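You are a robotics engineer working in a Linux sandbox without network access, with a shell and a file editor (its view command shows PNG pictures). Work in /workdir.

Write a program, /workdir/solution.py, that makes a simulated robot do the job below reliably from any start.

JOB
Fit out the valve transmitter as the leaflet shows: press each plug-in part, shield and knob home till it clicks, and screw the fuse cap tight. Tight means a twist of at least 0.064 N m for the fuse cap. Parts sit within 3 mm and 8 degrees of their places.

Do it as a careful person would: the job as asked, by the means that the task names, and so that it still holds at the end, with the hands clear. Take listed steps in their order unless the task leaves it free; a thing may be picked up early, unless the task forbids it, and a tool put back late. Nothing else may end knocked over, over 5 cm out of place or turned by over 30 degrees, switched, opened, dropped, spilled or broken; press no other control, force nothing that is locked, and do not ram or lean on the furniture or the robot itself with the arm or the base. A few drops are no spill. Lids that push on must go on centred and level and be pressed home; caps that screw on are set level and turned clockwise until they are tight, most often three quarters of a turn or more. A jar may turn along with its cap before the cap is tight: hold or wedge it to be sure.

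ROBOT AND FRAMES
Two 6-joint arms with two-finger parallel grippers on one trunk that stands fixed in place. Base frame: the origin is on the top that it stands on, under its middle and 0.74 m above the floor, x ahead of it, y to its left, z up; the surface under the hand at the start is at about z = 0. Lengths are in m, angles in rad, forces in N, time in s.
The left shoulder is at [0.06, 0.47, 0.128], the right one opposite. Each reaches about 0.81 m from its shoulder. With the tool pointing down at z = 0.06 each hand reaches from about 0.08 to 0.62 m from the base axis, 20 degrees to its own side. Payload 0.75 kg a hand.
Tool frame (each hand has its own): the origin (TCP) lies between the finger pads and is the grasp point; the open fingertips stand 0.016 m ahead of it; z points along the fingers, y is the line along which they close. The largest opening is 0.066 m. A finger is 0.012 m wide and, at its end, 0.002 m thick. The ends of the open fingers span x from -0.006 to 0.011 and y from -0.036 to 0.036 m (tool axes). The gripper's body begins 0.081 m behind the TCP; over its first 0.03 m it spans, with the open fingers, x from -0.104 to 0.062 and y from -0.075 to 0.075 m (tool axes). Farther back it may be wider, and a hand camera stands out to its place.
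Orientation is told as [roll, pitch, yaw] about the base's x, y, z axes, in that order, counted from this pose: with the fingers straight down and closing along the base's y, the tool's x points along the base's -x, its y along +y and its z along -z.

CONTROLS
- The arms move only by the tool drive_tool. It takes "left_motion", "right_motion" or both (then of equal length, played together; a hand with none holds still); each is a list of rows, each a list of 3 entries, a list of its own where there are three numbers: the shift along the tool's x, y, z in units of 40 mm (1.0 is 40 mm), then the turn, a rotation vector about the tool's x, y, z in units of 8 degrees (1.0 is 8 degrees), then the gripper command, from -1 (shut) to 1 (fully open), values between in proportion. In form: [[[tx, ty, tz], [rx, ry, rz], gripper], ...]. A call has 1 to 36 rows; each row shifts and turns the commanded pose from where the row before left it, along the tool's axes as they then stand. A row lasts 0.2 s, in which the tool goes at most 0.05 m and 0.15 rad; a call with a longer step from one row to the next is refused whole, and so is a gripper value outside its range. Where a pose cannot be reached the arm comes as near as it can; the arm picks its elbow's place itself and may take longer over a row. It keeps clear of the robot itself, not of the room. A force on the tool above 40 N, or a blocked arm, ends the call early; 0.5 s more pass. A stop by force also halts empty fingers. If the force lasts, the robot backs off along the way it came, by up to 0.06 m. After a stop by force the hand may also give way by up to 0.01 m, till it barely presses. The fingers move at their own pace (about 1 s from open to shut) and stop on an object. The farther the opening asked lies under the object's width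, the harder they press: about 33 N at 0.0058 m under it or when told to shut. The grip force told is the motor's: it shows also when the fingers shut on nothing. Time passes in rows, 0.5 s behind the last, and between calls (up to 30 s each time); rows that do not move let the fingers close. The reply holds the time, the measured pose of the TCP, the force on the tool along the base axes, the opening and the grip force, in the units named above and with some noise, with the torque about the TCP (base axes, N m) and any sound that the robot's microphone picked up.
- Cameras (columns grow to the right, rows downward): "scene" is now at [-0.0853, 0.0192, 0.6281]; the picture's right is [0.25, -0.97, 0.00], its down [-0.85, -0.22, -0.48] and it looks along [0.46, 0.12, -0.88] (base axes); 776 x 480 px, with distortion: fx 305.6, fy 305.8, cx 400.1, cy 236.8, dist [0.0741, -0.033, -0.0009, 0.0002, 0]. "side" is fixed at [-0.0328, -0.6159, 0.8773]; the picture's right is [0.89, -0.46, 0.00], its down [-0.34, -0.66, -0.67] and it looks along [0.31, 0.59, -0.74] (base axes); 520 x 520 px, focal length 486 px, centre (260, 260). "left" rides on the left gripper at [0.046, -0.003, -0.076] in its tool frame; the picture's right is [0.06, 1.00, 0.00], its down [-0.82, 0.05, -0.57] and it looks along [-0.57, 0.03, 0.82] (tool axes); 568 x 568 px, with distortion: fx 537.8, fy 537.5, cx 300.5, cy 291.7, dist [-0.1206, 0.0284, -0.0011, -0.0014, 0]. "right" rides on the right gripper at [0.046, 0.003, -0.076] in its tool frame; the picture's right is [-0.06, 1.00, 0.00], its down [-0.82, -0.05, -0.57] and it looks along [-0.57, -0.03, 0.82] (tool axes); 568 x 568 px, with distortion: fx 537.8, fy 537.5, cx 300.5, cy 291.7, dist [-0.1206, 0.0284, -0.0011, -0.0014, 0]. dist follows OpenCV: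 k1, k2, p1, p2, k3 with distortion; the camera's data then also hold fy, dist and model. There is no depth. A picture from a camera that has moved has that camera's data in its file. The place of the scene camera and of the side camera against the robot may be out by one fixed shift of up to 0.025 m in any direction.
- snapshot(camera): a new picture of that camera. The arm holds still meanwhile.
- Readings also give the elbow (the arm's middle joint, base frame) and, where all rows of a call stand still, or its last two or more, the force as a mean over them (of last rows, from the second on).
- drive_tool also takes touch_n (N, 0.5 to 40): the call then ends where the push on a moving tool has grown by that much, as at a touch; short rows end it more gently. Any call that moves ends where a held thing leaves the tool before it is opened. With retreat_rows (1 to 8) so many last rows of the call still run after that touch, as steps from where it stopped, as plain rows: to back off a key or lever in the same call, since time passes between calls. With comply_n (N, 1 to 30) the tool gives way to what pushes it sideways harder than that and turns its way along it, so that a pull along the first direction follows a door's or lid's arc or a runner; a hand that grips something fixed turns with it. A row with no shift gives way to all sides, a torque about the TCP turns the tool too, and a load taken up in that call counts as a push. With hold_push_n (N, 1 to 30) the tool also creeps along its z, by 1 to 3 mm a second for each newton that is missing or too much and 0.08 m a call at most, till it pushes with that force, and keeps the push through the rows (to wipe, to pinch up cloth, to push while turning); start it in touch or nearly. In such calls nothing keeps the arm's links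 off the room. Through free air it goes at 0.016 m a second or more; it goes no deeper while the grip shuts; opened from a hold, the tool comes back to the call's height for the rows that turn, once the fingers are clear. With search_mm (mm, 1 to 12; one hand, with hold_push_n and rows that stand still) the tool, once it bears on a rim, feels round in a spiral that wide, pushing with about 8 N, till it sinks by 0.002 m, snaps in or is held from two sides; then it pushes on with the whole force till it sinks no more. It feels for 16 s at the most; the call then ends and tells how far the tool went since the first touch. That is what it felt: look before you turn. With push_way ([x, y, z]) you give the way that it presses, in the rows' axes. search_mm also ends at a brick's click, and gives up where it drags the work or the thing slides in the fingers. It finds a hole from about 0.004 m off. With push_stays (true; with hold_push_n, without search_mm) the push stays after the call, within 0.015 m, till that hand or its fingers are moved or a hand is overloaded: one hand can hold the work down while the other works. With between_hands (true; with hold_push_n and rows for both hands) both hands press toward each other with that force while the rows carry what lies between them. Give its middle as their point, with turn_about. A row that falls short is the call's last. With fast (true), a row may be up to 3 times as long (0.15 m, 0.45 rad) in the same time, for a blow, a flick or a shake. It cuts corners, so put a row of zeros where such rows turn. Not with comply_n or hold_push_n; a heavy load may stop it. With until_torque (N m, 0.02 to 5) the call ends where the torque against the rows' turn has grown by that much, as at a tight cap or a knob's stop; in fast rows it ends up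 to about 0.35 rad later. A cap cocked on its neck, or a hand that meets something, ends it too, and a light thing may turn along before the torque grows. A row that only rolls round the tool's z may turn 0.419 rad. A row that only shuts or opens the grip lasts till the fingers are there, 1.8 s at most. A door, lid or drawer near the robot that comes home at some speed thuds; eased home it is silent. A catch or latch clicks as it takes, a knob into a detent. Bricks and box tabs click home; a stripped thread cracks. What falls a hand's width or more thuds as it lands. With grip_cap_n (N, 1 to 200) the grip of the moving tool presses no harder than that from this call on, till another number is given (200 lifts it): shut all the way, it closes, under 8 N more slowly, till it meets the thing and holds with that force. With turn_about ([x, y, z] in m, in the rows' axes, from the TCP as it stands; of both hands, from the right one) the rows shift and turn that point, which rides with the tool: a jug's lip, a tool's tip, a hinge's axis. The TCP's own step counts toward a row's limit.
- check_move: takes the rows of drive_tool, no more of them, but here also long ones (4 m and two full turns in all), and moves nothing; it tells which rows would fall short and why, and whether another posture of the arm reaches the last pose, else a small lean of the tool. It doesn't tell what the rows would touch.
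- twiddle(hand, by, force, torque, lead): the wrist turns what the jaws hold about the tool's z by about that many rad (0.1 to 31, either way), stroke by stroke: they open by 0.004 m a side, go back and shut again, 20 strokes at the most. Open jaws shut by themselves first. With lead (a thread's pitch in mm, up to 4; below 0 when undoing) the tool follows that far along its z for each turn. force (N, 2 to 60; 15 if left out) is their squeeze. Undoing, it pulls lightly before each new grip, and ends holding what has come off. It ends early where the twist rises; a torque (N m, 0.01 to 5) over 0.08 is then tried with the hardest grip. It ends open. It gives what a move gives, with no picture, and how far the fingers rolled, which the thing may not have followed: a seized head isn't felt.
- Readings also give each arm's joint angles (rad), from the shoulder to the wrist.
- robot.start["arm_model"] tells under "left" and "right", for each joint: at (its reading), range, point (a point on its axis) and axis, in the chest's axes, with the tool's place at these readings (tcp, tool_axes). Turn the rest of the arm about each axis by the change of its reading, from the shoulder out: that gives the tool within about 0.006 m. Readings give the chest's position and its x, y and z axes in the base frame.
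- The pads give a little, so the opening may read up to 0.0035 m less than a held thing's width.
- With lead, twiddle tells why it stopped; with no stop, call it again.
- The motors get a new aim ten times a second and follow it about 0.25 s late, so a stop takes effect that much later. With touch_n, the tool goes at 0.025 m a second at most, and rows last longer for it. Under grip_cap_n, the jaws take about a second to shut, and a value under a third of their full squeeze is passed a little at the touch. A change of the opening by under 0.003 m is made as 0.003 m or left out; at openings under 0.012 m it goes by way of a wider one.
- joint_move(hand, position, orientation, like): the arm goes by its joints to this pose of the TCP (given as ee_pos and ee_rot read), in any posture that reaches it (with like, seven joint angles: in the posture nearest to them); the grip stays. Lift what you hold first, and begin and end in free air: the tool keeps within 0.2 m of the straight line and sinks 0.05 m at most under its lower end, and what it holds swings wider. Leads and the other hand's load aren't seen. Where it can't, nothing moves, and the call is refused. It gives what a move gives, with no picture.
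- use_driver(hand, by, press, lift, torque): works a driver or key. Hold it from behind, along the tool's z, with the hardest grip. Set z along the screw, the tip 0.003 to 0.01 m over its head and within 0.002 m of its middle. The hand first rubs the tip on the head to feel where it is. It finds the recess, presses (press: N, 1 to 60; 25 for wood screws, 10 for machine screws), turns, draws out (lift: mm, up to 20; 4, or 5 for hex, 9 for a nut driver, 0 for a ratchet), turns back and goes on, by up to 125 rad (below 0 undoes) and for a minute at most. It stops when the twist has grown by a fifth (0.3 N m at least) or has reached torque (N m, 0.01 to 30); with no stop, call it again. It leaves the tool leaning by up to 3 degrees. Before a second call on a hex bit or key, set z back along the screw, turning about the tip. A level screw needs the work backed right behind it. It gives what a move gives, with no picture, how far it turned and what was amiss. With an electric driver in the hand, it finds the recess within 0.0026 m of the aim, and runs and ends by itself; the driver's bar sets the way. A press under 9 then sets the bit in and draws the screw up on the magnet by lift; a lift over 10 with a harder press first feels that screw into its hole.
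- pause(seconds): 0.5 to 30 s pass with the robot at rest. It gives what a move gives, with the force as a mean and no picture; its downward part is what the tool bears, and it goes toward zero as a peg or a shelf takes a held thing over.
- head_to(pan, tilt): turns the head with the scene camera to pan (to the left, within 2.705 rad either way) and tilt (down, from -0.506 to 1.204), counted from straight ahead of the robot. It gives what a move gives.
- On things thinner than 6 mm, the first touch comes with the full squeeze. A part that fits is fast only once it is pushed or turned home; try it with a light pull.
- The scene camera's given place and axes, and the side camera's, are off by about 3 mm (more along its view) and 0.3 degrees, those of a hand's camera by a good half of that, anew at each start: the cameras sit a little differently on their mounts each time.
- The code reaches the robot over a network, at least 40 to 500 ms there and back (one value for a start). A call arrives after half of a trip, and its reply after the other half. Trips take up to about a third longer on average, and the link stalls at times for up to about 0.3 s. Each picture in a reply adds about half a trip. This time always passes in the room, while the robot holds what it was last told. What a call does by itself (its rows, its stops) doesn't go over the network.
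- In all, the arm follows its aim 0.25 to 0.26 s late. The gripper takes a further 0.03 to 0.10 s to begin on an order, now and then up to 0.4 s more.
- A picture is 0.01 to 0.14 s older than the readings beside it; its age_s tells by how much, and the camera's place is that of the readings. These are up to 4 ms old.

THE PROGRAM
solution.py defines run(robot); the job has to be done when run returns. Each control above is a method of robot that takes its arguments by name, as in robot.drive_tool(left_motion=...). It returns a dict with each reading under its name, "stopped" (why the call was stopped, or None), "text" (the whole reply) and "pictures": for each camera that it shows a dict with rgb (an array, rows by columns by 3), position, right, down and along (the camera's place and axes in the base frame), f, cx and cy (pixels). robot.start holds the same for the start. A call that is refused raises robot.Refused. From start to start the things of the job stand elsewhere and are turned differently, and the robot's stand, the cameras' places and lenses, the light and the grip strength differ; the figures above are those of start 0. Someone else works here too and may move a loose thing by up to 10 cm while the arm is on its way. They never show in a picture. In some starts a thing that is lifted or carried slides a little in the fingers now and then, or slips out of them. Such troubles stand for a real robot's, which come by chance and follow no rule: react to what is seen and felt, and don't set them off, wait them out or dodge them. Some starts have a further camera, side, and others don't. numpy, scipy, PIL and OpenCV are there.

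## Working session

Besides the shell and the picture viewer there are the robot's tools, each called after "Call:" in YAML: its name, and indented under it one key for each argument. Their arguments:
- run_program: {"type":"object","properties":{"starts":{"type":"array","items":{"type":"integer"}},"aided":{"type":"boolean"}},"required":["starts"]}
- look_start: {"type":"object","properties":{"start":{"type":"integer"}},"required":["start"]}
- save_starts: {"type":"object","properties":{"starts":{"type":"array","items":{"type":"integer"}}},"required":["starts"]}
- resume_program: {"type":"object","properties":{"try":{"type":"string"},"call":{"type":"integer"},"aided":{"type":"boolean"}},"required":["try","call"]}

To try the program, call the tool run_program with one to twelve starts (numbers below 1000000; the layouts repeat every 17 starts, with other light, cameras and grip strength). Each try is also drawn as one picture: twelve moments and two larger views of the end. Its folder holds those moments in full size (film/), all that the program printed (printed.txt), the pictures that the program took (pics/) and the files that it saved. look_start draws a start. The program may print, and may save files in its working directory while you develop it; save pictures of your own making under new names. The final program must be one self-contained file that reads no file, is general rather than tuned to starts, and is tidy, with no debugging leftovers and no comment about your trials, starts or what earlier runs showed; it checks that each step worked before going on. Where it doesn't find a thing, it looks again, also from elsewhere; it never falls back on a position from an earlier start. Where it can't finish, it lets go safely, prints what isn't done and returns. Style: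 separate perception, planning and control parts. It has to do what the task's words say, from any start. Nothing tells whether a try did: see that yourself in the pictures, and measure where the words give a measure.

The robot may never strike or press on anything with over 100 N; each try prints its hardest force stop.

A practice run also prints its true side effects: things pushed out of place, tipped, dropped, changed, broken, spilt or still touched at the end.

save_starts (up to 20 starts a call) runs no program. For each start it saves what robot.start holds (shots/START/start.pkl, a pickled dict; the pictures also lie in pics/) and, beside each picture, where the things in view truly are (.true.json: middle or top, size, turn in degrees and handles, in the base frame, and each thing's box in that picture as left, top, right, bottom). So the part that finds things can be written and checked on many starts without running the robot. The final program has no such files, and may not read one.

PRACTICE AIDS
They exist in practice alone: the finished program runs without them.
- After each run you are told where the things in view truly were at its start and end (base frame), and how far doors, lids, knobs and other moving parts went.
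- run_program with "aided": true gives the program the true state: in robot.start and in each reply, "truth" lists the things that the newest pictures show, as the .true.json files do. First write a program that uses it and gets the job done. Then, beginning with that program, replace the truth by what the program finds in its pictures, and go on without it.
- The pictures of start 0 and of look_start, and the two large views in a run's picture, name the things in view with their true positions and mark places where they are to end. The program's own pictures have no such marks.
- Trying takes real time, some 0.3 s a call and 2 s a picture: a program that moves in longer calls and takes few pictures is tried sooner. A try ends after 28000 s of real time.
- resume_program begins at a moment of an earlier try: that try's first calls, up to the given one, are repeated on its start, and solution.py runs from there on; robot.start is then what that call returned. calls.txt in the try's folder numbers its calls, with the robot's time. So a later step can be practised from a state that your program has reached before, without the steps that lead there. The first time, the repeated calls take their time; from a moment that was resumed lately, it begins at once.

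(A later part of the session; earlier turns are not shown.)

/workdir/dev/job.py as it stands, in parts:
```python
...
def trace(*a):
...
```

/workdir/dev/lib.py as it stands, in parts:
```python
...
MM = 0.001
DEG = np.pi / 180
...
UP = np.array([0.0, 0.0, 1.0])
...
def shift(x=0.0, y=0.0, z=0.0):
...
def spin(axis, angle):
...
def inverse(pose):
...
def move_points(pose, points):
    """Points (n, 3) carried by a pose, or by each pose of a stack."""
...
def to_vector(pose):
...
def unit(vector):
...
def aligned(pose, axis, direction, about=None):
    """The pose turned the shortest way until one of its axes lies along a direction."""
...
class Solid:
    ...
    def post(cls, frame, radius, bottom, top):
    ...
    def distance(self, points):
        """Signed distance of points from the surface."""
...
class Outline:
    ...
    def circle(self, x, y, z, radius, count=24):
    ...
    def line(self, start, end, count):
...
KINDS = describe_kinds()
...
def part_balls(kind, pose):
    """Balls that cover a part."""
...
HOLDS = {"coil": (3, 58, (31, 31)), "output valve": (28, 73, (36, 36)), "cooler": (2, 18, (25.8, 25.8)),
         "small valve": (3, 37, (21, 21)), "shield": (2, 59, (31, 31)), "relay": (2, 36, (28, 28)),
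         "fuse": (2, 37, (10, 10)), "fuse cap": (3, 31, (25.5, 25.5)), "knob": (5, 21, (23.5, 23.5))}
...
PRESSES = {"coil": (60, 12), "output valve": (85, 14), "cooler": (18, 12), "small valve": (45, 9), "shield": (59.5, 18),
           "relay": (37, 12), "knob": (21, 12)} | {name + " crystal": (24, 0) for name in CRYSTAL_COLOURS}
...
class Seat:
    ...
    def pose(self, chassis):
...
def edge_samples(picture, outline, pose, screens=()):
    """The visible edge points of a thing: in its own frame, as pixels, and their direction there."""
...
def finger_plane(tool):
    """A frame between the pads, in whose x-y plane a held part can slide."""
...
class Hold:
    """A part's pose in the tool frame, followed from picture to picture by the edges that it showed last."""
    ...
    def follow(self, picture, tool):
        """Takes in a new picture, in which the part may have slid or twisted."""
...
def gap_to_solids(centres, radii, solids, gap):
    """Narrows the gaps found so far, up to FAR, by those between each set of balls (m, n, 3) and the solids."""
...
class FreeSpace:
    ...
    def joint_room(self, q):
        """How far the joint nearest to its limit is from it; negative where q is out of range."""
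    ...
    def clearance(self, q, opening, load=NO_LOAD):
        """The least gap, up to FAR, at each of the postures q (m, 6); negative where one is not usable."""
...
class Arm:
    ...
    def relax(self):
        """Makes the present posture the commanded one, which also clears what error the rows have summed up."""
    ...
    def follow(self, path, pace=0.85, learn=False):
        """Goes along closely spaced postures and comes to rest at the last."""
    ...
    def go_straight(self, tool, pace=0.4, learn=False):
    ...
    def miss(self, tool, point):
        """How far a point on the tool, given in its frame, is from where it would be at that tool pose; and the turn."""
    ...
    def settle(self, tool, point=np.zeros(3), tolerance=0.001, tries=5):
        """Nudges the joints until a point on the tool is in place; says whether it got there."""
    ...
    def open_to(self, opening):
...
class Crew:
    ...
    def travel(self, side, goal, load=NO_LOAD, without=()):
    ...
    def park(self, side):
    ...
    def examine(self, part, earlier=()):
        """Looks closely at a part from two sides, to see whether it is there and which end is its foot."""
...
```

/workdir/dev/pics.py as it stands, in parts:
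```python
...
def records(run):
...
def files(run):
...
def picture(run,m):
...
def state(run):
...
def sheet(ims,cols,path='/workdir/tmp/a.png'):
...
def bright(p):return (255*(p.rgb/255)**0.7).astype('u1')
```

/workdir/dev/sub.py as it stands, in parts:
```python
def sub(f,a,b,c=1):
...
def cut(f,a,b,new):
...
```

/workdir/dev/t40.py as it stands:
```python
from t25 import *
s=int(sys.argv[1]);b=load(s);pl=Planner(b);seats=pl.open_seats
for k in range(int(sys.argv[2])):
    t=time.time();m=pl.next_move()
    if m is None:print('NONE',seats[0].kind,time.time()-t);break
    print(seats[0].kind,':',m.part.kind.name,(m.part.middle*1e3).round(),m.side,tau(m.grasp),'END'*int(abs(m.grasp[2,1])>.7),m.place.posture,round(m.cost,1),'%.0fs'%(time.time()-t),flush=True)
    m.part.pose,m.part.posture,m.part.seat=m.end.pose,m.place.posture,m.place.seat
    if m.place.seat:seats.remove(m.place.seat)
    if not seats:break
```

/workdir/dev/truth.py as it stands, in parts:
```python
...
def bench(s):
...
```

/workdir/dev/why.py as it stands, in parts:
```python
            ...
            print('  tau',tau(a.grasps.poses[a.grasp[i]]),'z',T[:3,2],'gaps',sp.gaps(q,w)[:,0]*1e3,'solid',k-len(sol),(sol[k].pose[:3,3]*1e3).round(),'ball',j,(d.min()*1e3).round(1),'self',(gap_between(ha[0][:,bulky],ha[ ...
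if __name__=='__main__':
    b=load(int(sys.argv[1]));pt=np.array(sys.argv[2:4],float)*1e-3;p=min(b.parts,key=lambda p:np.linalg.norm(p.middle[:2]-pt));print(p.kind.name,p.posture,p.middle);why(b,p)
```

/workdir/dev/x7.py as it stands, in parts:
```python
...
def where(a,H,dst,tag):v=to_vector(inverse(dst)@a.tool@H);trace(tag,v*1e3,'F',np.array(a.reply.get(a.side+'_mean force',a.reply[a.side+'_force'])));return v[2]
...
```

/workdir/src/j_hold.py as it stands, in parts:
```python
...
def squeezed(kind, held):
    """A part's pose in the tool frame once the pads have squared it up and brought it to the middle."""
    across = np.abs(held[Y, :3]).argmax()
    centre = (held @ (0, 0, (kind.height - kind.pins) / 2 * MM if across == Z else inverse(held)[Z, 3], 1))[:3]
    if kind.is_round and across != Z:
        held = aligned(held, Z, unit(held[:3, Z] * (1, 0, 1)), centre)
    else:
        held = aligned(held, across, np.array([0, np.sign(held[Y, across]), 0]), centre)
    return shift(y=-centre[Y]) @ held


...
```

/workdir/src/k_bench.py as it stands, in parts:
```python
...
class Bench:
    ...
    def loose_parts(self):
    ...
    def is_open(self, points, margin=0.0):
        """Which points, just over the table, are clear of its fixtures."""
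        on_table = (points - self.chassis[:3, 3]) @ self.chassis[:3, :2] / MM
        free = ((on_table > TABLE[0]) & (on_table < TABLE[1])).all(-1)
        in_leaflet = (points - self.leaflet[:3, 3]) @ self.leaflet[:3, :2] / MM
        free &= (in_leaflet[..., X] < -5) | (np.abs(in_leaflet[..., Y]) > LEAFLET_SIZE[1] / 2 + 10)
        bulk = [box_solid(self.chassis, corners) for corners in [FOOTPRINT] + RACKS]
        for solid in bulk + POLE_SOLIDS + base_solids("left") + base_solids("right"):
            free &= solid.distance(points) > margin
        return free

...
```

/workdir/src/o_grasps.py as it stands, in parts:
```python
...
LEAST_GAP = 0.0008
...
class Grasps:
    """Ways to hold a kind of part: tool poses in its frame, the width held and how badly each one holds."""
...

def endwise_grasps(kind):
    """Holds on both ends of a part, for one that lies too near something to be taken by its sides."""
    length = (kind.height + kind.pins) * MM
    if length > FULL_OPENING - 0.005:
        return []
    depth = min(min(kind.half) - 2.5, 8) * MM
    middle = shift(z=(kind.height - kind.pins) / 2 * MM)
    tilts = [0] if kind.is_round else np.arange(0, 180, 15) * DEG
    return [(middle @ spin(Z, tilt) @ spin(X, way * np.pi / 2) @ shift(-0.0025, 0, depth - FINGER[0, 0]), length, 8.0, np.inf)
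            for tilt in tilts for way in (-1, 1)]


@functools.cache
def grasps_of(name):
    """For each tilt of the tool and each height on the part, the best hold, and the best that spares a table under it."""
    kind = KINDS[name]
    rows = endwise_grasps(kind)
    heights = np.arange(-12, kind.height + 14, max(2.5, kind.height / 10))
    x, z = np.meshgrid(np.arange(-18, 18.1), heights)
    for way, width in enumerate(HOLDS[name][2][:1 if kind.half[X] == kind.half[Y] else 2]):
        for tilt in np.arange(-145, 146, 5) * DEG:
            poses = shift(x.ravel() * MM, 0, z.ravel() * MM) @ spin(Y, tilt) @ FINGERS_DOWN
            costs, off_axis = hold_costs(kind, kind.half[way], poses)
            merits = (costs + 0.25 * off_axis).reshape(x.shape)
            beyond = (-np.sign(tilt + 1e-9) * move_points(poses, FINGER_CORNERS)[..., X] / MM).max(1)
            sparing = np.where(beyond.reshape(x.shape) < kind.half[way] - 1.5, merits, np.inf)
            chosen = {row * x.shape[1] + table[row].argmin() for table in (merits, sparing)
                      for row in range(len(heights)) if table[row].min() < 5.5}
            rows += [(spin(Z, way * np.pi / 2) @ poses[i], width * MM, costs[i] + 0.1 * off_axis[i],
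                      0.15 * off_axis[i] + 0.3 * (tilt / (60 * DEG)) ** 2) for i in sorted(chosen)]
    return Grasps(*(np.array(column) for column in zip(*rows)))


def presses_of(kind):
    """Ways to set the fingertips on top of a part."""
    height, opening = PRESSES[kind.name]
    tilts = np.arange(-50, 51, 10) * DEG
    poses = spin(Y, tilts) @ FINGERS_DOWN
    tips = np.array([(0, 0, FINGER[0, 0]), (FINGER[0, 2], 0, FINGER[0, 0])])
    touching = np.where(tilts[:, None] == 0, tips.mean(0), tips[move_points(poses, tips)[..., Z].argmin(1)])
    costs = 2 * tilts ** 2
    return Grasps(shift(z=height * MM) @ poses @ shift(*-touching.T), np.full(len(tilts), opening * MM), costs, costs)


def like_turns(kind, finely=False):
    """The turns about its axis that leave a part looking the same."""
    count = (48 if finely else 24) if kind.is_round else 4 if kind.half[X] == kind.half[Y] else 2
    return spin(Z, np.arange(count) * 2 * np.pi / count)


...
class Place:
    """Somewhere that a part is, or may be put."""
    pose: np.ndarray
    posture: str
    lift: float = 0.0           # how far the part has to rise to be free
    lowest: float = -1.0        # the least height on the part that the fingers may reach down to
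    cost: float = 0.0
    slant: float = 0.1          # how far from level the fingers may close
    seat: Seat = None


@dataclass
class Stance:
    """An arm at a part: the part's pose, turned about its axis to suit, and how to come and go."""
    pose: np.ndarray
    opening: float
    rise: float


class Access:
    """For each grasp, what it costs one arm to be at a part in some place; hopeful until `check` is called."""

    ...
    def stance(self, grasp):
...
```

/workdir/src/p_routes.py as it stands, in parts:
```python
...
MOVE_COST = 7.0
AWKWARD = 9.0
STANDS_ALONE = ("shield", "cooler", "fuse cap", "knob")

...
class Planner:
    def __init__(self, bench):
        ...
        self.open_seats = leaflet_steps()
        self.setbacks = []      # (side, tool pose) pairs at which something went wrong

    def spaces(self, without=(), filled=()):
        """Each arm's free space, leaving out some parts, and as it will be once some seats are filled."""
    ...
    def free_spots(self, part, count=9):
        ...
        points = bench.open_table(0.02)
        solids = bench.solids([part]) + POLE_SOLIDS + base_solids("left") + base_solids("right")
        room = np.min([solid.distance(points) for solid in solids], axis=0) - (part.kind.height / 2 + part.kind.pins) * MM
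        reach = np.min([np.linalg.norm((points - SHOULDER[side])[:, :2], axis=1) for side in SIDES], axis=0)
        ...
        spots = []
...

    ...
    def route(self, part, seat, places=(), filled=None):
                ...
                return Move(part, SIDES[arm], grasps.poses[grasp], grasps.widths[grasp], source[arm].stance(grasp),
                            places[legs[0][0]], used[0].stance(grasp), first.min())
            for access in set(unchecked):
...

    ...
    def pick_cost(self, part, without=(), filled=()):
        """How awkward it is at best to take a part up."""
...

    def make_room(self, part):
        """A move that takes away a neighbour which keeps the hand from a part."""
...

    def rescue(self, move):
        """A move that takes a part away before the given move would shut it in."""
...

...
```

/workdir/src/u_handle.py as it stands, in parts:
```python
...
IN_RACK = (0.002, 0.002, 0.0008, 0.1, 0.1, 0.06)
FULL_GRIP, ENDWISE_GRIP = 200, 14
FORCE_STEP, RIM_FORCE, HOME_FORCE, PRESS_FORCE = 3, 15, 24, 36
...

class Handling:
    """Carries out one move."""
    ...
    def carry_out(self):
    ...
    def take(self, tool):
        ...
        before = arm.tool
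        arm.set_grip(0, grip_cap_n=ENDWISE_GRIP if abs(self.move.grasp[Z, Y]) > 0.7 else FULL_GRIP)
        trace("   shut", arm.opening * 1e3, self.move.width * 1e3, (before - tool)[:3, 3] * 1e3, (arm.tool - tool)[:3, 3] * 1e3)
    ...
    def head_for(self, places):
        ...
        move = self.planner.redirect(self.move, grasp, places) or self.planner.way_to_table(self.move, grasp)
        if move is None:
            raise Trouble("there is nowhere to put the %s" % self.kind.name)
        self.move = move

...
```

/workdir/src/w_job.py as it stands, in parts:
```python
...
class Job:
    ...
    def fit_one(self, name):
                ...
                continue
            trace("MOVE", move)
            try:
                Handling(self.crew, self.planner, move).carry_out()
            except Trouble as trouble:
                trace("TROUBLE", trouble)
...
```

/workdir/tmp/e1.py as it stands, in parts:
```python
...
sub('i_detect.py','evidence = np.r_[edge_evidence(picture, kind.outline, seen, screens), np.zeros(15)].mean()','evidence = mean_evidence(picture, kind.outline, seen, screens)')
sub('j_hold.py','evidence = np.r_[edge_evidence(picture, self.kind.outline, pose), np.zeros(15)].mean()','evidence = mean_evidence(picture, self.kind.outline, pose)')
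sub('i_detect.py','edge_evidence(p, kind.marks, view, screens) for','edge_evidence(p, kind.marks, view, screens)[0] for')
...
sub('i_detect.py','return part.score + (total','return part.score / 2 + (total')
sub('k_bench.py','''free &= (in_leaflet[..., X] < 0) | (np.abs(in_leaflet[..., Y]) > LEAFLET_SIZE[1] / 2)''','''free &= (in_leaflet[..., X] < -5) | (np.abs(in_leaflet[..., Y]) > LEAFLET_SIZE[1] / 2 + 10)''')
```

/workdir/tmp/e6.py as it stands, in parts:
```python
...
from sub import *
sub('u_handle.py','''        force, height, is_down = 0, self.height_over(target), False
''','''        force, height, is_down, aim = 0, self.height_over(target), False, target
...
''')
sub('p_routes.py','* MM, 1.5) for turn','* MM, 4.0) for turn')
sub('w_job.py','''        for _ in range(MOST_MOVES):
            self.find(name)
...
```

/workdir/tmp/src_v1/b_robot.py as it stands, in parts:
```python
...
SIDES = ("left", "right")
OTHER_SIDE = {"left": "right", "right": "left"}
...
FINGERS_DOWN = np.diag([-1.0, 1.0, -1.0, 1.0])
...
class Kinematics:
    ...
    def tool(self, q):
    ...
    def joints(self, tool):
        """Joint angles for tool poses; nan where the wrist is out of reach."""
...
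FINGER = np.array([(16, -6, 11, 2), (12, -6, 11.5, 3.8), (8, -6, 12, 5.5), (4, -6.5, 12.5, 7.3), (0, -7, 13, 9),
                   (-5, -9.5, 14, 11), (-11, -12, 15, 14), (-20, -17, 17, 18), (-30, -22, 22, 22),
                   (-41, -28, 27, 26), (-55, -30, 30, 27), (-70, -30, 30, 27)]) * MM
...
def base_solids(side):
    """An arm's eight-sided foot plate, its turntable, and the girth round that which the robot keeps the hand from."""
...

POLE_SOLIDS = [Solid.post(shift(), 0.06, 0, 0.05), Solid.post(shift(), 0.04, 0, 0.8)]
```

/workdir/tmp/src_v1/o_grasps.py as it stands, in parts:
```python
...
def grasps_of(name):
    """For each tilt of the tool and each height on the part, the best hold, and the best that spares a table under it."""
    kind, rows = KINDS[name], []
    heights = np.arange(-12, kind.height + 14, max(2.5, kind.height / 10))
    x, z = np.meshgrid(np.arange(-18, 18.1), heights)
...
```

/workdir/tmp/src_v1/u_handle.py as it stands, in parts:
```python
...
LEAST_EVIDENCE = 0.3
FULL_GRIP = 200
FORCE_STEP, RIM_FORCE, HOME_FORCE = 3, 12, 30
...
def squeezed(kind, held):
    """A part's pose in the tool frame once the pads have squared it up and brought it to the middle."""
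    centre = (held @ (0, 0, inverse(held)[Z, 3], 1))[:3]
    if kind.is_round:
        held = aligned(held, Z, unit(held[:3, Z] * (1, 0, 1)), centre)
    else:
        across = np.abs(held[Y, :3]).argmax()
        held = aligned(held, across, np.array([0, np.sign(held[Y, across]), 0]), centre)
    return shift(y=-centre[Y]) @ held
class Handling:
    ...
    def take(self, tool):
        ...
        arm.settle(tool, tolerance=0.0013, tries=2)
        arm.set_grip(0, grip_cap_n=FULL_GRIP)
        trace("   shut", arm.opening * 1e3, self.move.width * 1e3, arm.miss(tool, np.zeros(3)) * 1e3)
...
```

```bash
cd /workdir; python - <<'E'
import sys;sys.path.insert(0,'dev')
from sub import *
cut('o_grasps.py','def endwise_grasps','@functools.cache','')
sub('o_grasps.py','''    kind = KINDS[name]
    rows = endwise_grasps(kind)
''','''    kind, rows = KINDS[name], []
''')
sub('j_hold.py','''    across = np.abs(held[Y, :3]).argmax()
    centre = (held @ (0, 0, (kind.height - kind.pins) / 2 * MM if across == Z else inverse(held)[Z, 3], 1))[:3]
    if kind.is_round and across != Z:
        held = aligned(held, Z, unit(held[:3, Z] * (1, 0, 1)), centre)
    else:
''','''    centre = (held @ (0, 0, inverse(held)[Z, 3], 1))[:3]
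    if kind.is_round:
        held = aligned(held, Z, unit(held[:3, Z] * (1, 0, 1)), centre)
    else:
        across = np.abs(held[Y, :3]).argmax()
''')
sub('u_handle.py','FULL_GRIP, ENDWISE_GRIP = 200, 14','FULL_GRIP = 200')
sub('u_handle.py','''grip_cap_n=ENDWISE_GRIP if abs(self.move.grasp[Z, Y]) > 0.7 else FULL_GRIP)''','grip_cap_n=FULL_GRIP)')
cut('o_grasps.py','def presses_of','def like_turns','''def fingertip_poses():
    """Tool poses, tilted by various amounts, with the lowest edge of the fingertips at the origin; and the tilts."""
    tilts = np.arange(-50, 51, 10) * DEG
    poses = spin(Y, tilts) @ FINGERS_DOWN
    tips = np.array([(0, 0, FINGER[0, 0]), (FINGER[0, 2], 0, FINGER[0, 0])])
    touching = np.where(tilts[:, None] == 0, tips.mean(0), tips[move_points(poses, tips)[..., Z].argmin(1)])
    return poses @ shift(*-touching.T), tilts


def presses_of(kind):
    """Ways to set the fingertips on top of a part in its seat."""
    height, opening = PRESSES[kind.name]
    poses, tilts = fingertip_poses()
    return Grasps(shift(z=height * MM) @ poses, np.full(len(tilts), opening * MM), 2 * tilts ** 2, 2 * tilts ** 2)


def touches_of(part):
    """Tool poses with the fingertips on top of a part on the table, astride it if it can roll; and their opening."""
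    leans = spin(X, np.arange(-30, 31, 10) * DEG)
    if part.kind.is_round and part.posture == "lying":
        radius = HOLDS[part.kind.name][2][0] / 2 * MM
        turns = spin(Z, np.arctan2(part.pose[Y, Z], part.pose[X, Z]) + np.array([0, np.pi]))
        frames, opening = shift(*part.middle) @ turns[:, None] @ leans @ shift(z=0.75 * radius), 1.3 * radius
    else:
        turns = spin(Z, np.arange(12) * np.pi / 6)
        frames, opening = shift(*part.middle * (1, 1, 2)) @ turns[:, None] @ leans, 0.0
    return (frames[:, :, None] @ fingertip_poses()[0]).reshape(-1, 4, 4), opening


''')
sub('p_routes.py','''AWKWARD = 9.0
''','''AWKWARD, TOO_AWKWARD = 9.0, 14.0
DRAG_LENGTH, MOST_DRAGS = 0.025, 3
''')
sub('p_routes.py','''    cost: float


class Planner''','''    cost: float
    pick_cost: float


@dataclass
class Drag:
    """One part drawn along the table under the fingertips."""
    part: Part
    side: str
    tool: np.ndarray
    opening: float
    run: np.ndarray


class Planner''')
sub('p_routes.py','''at which something went wrong
''','''at which something went wrong
        self.drags = Counter()
''')
sub('p_routes.py','''used[0].stance(grasp), first.min())''','''used[0].stance(grasp), first.min(), taking[arm, grasp] - MOVE_COST)''')
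sub('p_routes.py','''        solids = bench.solids([part]) + POLE_SOLIDS + base_solids("left") + base_solids("right")
''','''        solids = bench.solids([part]) + STAND_SOLIDS
''')
sub('k_bench.py','''bulk + POLE_SOLIDS + base_solids("left") + base_solids("right")''','bulk + STAND_SOLIDS')
sub('b_robot.py','''Solid.post(shift(), 0.04, 0, 0.8)]
''','''Solid.post(shift(), 0.04, 0, 0.8)]
STAND_SOLIDS = POLE_SOLIDS + base_solids("left") + base_solids("right")
''')
cut('p_routes.py','    def make_room','    def rescue','''    def drag(self, part):
        """A way to draw a part into the open; None if there is none."""
        runs = DRAG_LENGTH * spin(Z, np.arange(16) * np.pi / 8)[:, :3, X]
        balls, solids = part_balls(part.kind, part.pose), self.bench.solids([part]) + STAND_SOLIDS
        room = [gap_to_solids(balls[:, :3] + share * runs[:, None], balls[:, 3], solids, np.ones(16)) for share in (0.3, 1)]
        run, (tools, opening), merits = runs[np.sum(room, 0).argmax()], touches_of(part), []
        for space in self.spaces([part]):
            stations = [space.kinematics.joints(shift(*step + up * UP) @ tools) for step in (0 * run, run) for up in (0, 0.03)]
            gap = np.min([np.minimum(space.clearance(q, opening), space.joint_room(q) / 12) for q in stations], 0)
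            merits.append(np.where(gap > 2 * LEAST_GAP, np.minimum(gap, 0.008) - 0.03 * tools[:, Z, Z], 0))
        arm, touch = np.unravel_index(np.argmax(merits), np.shape(merits))
        self.drags[part.kind.name] += 1
        if merits[arm][touch] <= 0 or part.posture == "racked" or self.drags[part.kind.name] > MOST_DRAGS:
            return None
        return Drag(part, SIDES[arm], tools[touch], opening, run)

    def make_room(self, part):
        """A move that takes away a neighbour which keeps the hand from a part, or else a drag of the part itself."""
        others = [other for other in self.bench.loose_parts() if other is not part]
        others.sort(key=lambda other: other.solids()[0].distance(part.middle))
        count = next((count for count in range(4) if self.pick_cost(part, others[:count]) < TOO_AWKWARD), None)
        if count == 0:
            return None
        return next(filter(None, map(self.put_aside, others[:count or 0][::-1])), None) or self.drag(part)

''')
sub('p_routes.py','''        if move is None:
            return next(filter(None, map(self.make_room, parts)), None)
        return move''','''        if move is None or move.pick_cost > TOO_AWKWARD:
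            return next(filter(None, map(self.make_room, parts)), move)
        return move''')
sub('u_handle.py','''class Handling:''','''def drag_part(crew, drag):
    """Bears lightly on a part, draws it along the table and looks where it has got to."""
    arm, dip = crew.arms[drag.side], -0.0025 * UP
    crew.park(OTHER_SIDE[drag.side])
    arm.open_to(drag.opening)
    crew.travel(drag.side, arm.kinematics.joints(shift(z=0.03) @ drag.tool))
    arm.relax()
    arm.go_straight(shift(z=0.008) @ drag.tool, 0.2, True)
    arm.settle(shift(z=0.008) @ drag.tool, tries=3)
    for step in (dip, dip + drag.run):
        if arm.go_straight(shift(*step) @ drag.tool, 0.11):
            break
        trace("   drag", arm.miss(drag.tool, np.zeros(3)) * 1e3, np.array(arm.reply[drag.side + "_force"]))
    arm.go_straight(shift(z=0.03) @ arm.tool, 0.2)
    drag.part.pose = shift(*drag.run) @ drag.part.pose
    crew.examine(drag.part)


class Handling:''')
sub('w_job.py','''            trace("MOVE", move)
            try:
                Handling(self.crew, self.planner, move).carry_out()
''','''            try:
                if isinstance(move, Drag):
                    trace("DRAG", move.part.kind.name, move.side, move.run * 1e3, move.tool[:3, :3] * 100)
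                    drag_part(self.crew, move)
                else:
                    trace("MOVE", move)
                    Handling(self.crew, self.planner, move).carry_out()
''')
sub('/workdir/dev/t40.py','''    print(seats[0].kind,':\'''','''    if isinstance(m,Drag):print('DRAG',m.part.kind.name,m.side,m.run*1e3,m.tool[:3,1:].T*100,m.opening);m.part.pose=shift(*m.run)@m.part.pose;continue
    print(seats[0].kind,':\'''')
sub('/workdir/dev/t25.py','''        n+=1
''','''        n+=1
        if isinstance(m,Drag):line.append('DRAG '+m.part.kind.name);m.part.pose=shift(*m.run)@m.part.pose;continue
''')
E
python dev/build.py dev/job.py; cd dev; export OMP_NUM_THREADS=1 OPENBLAS_NUM_THREADS=1; timeout 280 python t40.py 4 13 | tail -n +10
```

```text
small valve : small valve [ 387. -520.   11.] right 40  fitted 11.9 7s
DRAG small valve right [ -0. -25.   0.] [[ 19.38  -91.949 -34.202]
 [ -7.054  33.467 -93.969]
 [ 27.263 -34.235   3.318]] 0.01365
small valve : small valve [ 276. -358.   11.] right 65  fitted 12.5 6s
shield : shield [ 476. -417.   14.] right 45  fitted 12.7 3s
```

```bash
cd /workdir/dev; cat > held.py <<'E'
import pics,sys,cv2,numpy as np,lib
from lib import *
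def crop(p,kind,poses,text='',h=95,size=230):
    im=pics.bright(p).copy();im[p.blocked]=im[p.blocked]//2+np.array([0,0,60],'u1');c=None
    for W,col in zip(poses,((0,255,0),(255,0,255))):
        u=edge_samples(p,kind.outline,W)[1]
        if c is None:c=np.clip((u.min(0)+u.max(0))/2 if len(u) else (300,200),h,568-h)
        for v in u:cv2.circle(im,tuple(np.round(v*16).astype(int)),12,col,-1,cv2.LINE_AA,4)
    im=cv2.resize(cv2.getRectSubPix(im,(2*h,2*h),tuple(map(float,c))),(size,size));cv2.putText(im,text,(2,size-6),0,.45,(255,255,255),1);return im
if __name__=='__main__':
    ims=[]
    for run in sys.argv[2:]:
        for m,tag,W,k,T in pics.records(run):
            if sys.argv[1] in k and tag in('ref','held'):ims.append(crop(pics.picture(run,m),KINDS[k],W[:1],'%s %s %d'%(run[-2:],tag,m['n'])))
    pics.sheet(ims[:48],8)
E
python held.py crystal 034_start17 034_start20 034_start23
```

```text
Traceback (most recent call last):
  File "/workdir/dev/held.py", line 14, in <module>
    if sys.argv[1] in k and tag in('ref','held'):ims.append(crop(pics.picture(run,m),KINDS[k],W[:1],'%s %s %d'%(run[-2:],tag,m['n'])))
       ^^^^^^^^^^^^^^^^
TypeError: argument of type 'int' is not iterable
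```

View /workdir/tmp/a.png

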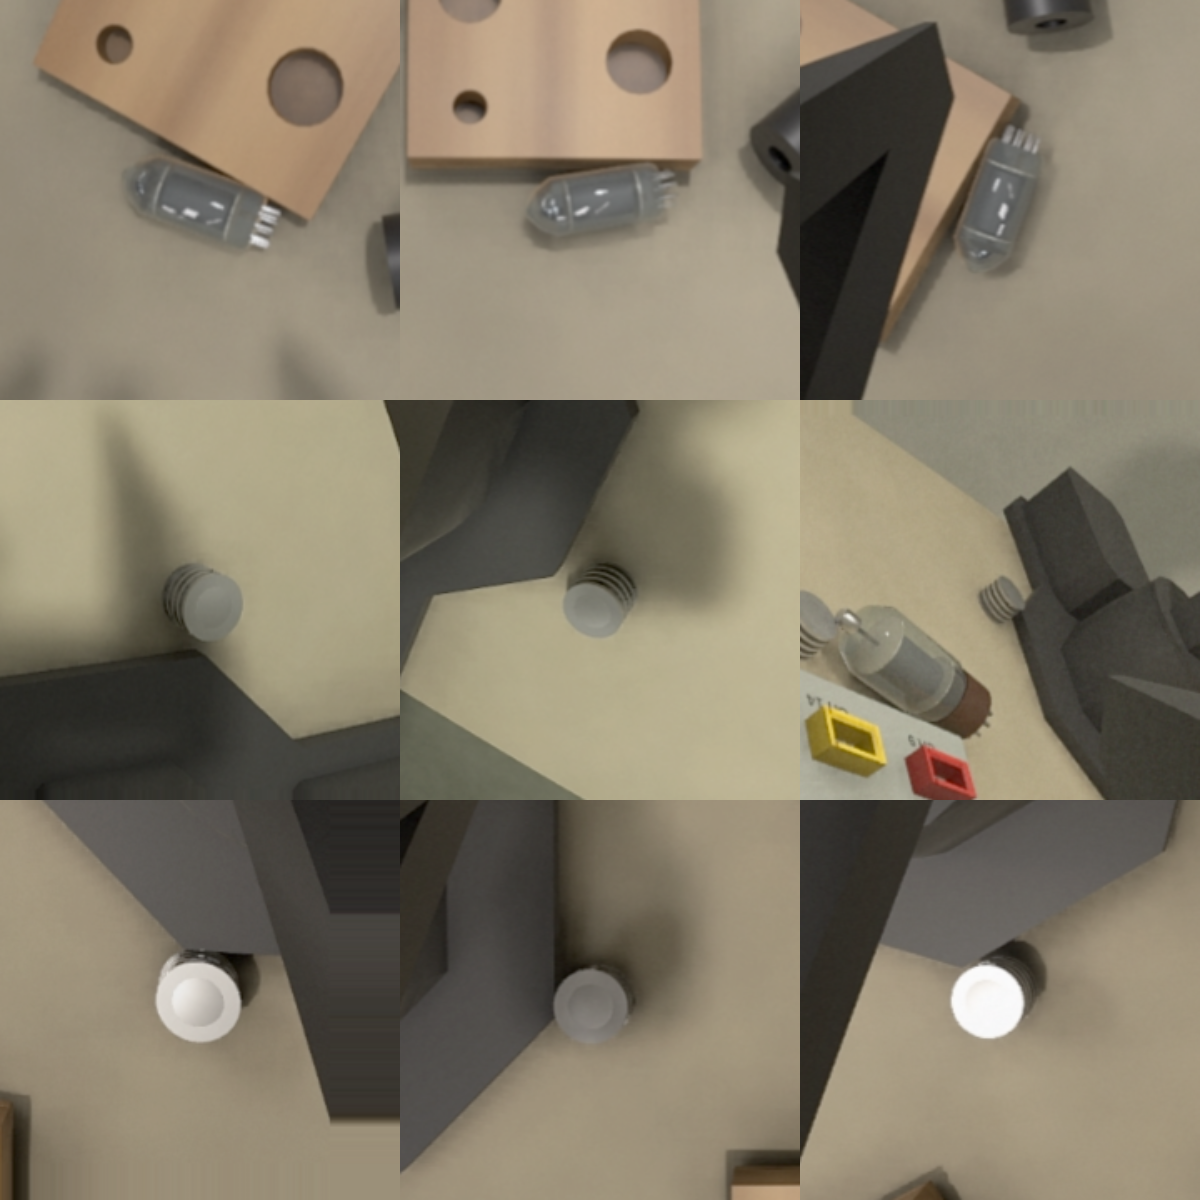

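```bash
cd /workdir/dev; sed -i 's/if sys.argv\[1\] in k and/if sys.argv[1] in str(k) and/' held.py; python held.py crystal 034_start17 034_start20 034_start23 && echo ok
```

```text
ok
```

View /workdir/tmp/a.png

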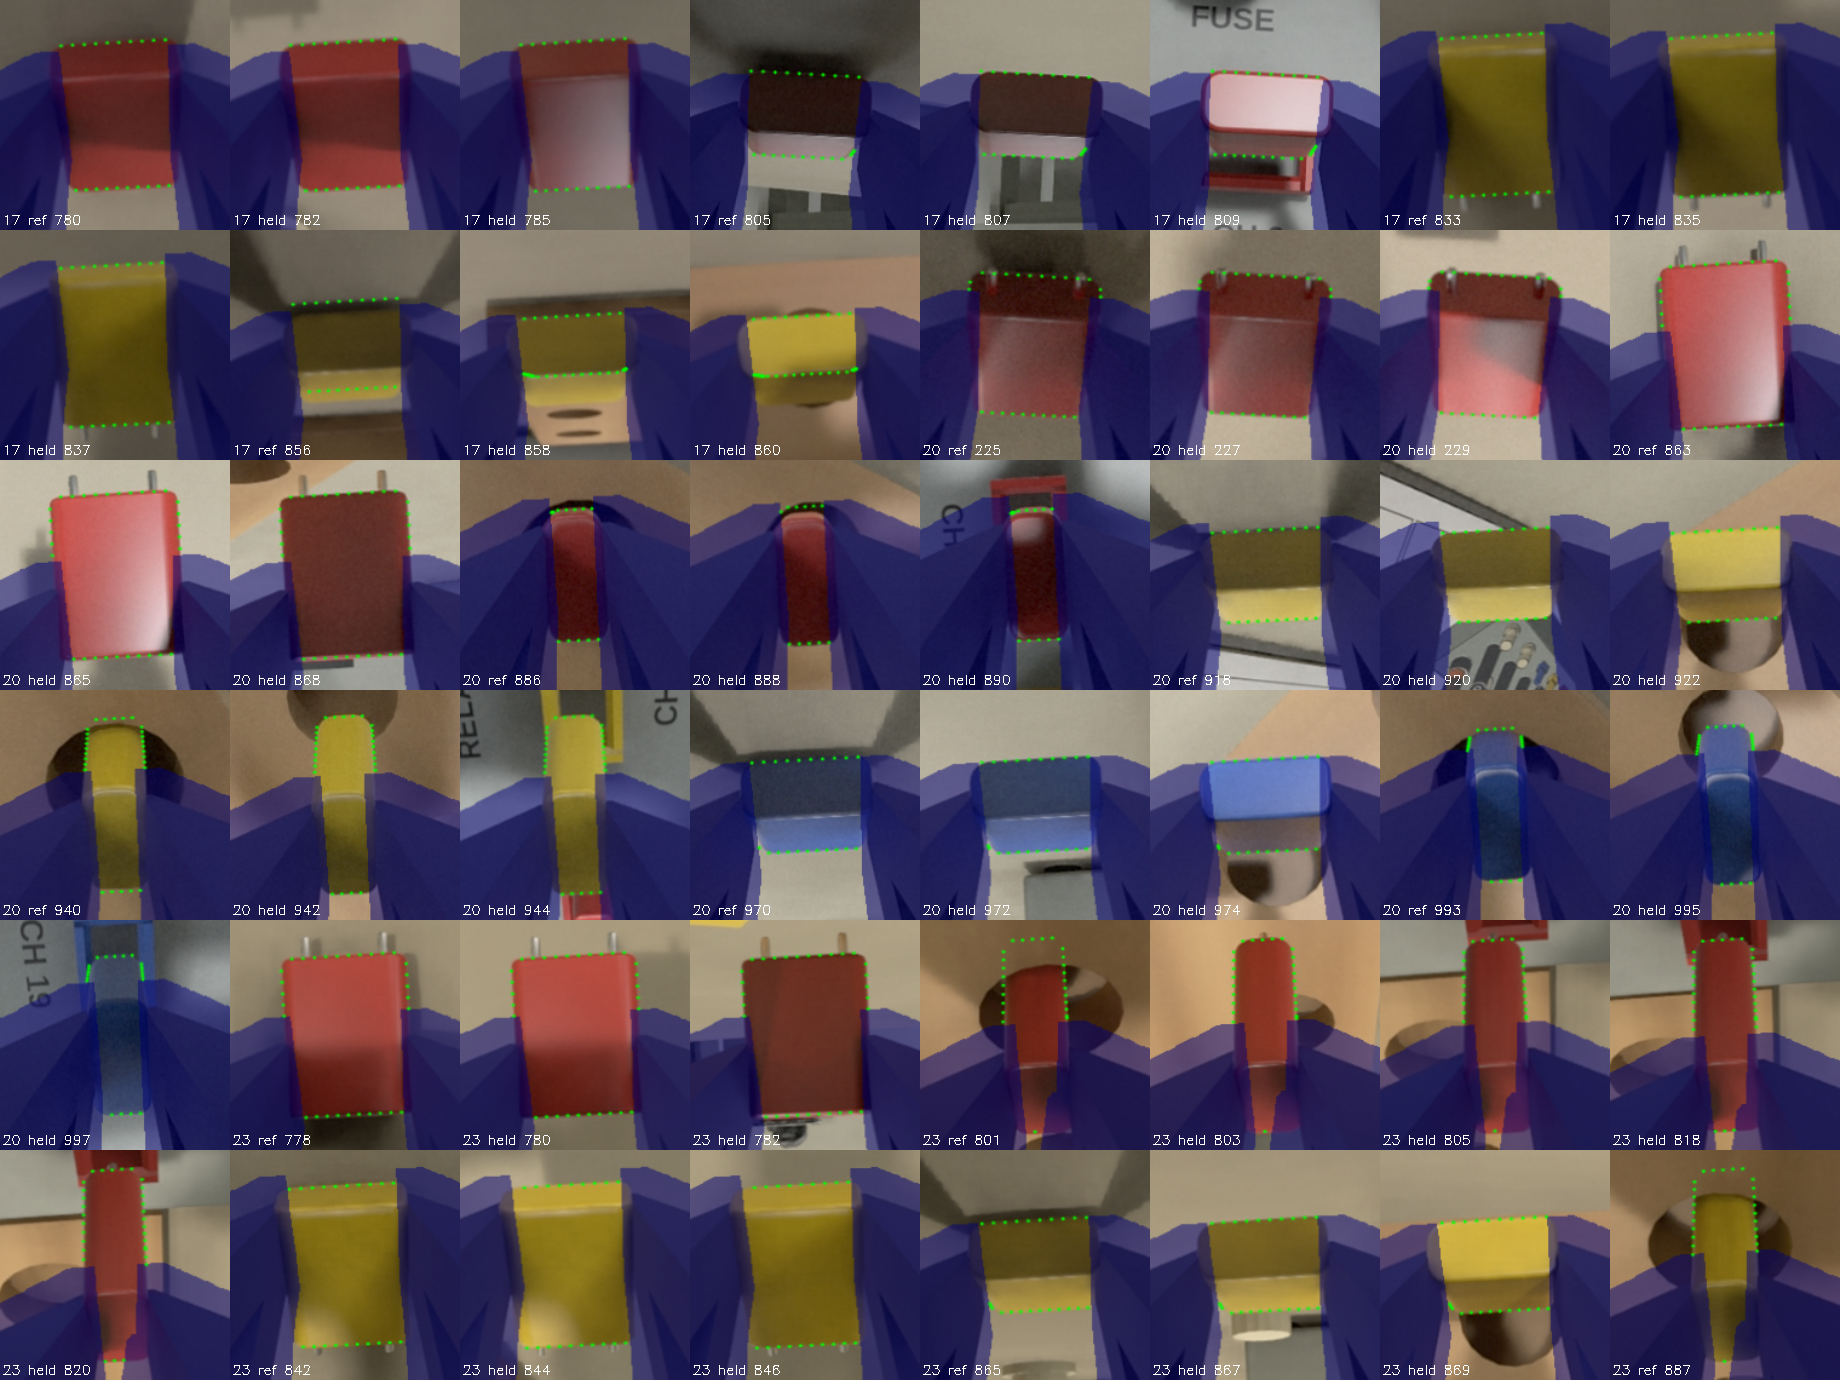

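```bash
cd /workdir/dev; cat > t42.py <<'E'
import pics,sys,cv2,numpy as np,lib,pickle,os
from lib import *
from held import crop
np.set_printoptions(precision=2,suppress=True,linewidth=200)
lib.trace=lambda *a:None
def sequences(run):
    cal=pics.state(run)[0];out=[];pre=None
    for m,tag,W,k,T in pics.records(run):
        if tag=='pre':pre=W[0]
        if tag not in('ref','held') or m['n'] not in pics.files(run):continue
        tool=cal.kinematics[m['side']].tool(m['read_q']+cal.offsets[m['side']])
        if tag=='ref':out.append((k,pre,[]))
        if out:out[-1][2].append((m,tool,W[0]))
    return out
if __name__=='__main__':
  ims=[]
  for run in sys.argv[2:]:
    n=0
    for k,pre,seq in sequences(run):
        kind=KINDS[k];m,tool,W=seq[0];p=pics.picture(run,m);h=Hold(kind,p,tool,[inverse(tool)@W if os.environ.get('W') else inverse(tool)@pre])
        for m,tool2,W in seq[1:]:
            q=pics.picture(run,m);old=h.pose;h.follow(q,tool2);n+=1
            d=to_vector(inverse(finger_plane(np.eye(4)))@h.pose@inverse(old)@finger_plane(np.eye(4)))[[0,1,5]]*(1e3,1e3,57.3)
            if np.hypot(*d[:2])>1.5 or abs(d[2])>2.5:
                print(run,m['n'],k,d,'down',-tool[2,[0,2]],-tool2[2,[0,2]],'dn',m['n']-p.n,flush=True)
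                ims+=[crop(p,kind,[tool@old],'%s %d'%(run[-5:],p.n),150,230),crop(q,kind,[tool2@h.pose,tool2@old],'%d'%q.n,150,230)]
            p,tool=q,tool2
    print(run,n)
  pics.sheet(ims[:56],8,'/workdir/tmp/%s.png'%sys.argv[1])
E
export OMP_NUM_THREADS=1 OPENBLAS_NUM_THREADS=1; (python t42.py b 024_start7 028_start7 024_start2 > ../tmp/s1.txt 2>&1 &) ; time python t42.py a 034_start17 034_start20 034_start21 034_start23; sleep 5; cat ../tmp/s1.txt
```

```text
034_start17 184 output valve [2.17 2.08 4.23] down [-0.51  0.86] [0.87 0.49] dn 2
034_start17 377 small valve [-0.19  0.03  2.91] down [-0.09  0.96] [0.99 0.12] dn 2
034_start17 422 shield [-0.11 -1.51 -0.98] down [0.7  0.71] [-0.71  0.71] dn 2
034_start17 440 shield [-0.74 -0.87 -2.97] down [-0.71  0.71] [-0.7   0.71] dn 18
034_start17 464 shield [ 3.06 -1.97 -1.5 ] down [-0.66  0.75] [-0.64  0.77] dn 22
034_start17 809 red crystal [-0.8   2.06  1.13] down [0.82 0.57] [-0.58  0.82] dn 2
034_start17 858 yellow crystal [ -6.06   9.67 -12.03] down [0.77 0.64] [0.77 0.64] dn 2
034_start17 46
034_start20 467 shield [ 4.01 -3.69 -0.3 ] down [-0.62  0.78] [-0.63  0.78] dn 23
034_start20 508 shield [ 2.59 -2.48 -0.24] down [-0.62  0.78] [-0.62  0.79] dn 24
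034_start20 888 red crystal [ 0. -0. -3.] down [-0.33  0.94] [-0.33  0.94] dn 2
034_start20 890 red crystal [-0.38  0.16  3.41] down [-0.33  0.94] [-0.3   0.95] dn 2
034_start20 942 yellow crystal [-0.03 -0.   -3.07] down [0.18 0.98] [0.19 0.98] dn 2
034_start20 995 blue crystal [ 0.   -0.35 -3.05] down [-0.04  1.  ] [-0.04  1.  ] dn 2
034_start20 55
034_start21 21
034_start23 243 cooler [ 0.09 -0.44 -3.05] down [-0.57  0.82] [-0.57  0.82] dn 2
034_start23 455 shield [-7.09  2.22  1.21] down [0.94 0.33] [0.94 0.35] dn 24
034_start23 513 shield [-0.07  0.37 -2.53] down [0.77 0.64] [0.77 0.64] dn 2
034_start23 578 relay [-1.7   5.18 -1.13] down [0.82 0.57] [-0.59  0.81] dn 3
034_start23 611 fuse [-0.46  1.46 -1.6 ] down [0.57 0.82] [0.59 0.81] dn 2
034_start23 818 red crystal [1.54 1.12 0.01] down [0.5  0.87] [0.5  0.87] dn 13
034_start23 57
024_start7 496 shield [-0.06 -1.54 -4.67] down [0.01 1.  ] [-0.  1.] dn 2
024_start7 500 shield [-0.17 -0.91  2.98] down [ 1. -0.] [ 1.   -0.01] dn 2
024_start7 27
028_start7 0
024_start2 373 small valve [-0.6  -0.2   6.74] down [0.82 0.58] [0.82 0.57] dn 23
024_start2 461 small valve [-1.22 -0.36  3.42] down [0.77 0.64] [0.76 0.65] dn 20
024_start2 480 small valve [-1.73 -0.46  1.99] down [0.76 0.65] [0.74 0.67] dn 19
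024_start2 499 small valve [-0.98 -1.29  0.43] down [0.74 0.67] [-0.67  0.74] dn 19
024_start2 696 shield [ 4.11 -3.36 -1.49] down [-0.63  0.77] [-0.64  0.77] dn 25
024_start2 748 shield [ 2.04 -2.74  0.26] down [-0.62  0.78] [-0.62  0.78] dn 26
024_start2 774 shield [ 0.93 -1.3   0.02] down [-0.63  0.78] [-0.62  0.78] dn 24
024_start2 803 shield [ 1.96 -2.64  0.08] down [-0.62  0.78] [-0.62  0.78] dn 29
024_start2 834 shield [ 3.09 -3.74 -0.1 ] down [-0.62  0.78] [-0.62  0.78] dn 29
024_start2 906 shield [-4.37 -0.76  0.95] down [0.91 0.41] [0.91 0.41] dn 25
024_start2 960 shield [-6.52 -1.29  2.45] down [0.76 0.65] [0.75 0.66] dn 29
024_start2 990 shield [-11.27  -8.68   2.06] down [0.74 0.68] [0.73 0.68] dn 28
024_start2 992 shield [-2.12  2.32 -0.06] down [0.73 0.68] [0.72 0.7 ] dn 2
024_start2 1028 shield [1.5 7.  3. ] down [0.72 0.7 ] [0.71 0.7 ] dn 36
024_start2 1082 shield [-6.87 -2.59  2.99] down [0.76 0.65] [0.76 0.65] dn 28
024_start2 1111 shield [-12.96  -5.55   1.82] down [0.73 0.68] [0.73 0.69] dn 27
024_start2 1113 shield [-1.41  1.75 -0.01] down [0.73 0.69] [0.72 0.7 ] dn 2
024_start2 1175 shield [-2.61  2.   -0.02] down [0.91 0.42] [0.91 0.42] dn 6
024_start2 1181 shield [-0.39  0.32 -3.02] down [0.91 0.42] [0.91 0.41] dn 6
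024_start2 1189 shield [ 0.76 -1.5  -1.89] down [0.92 0.4 ] [0.92 0.4 ] dn 6
024_start2 82
real	4m9.424s
user	3m57.702s
sys	0m8.801s
```

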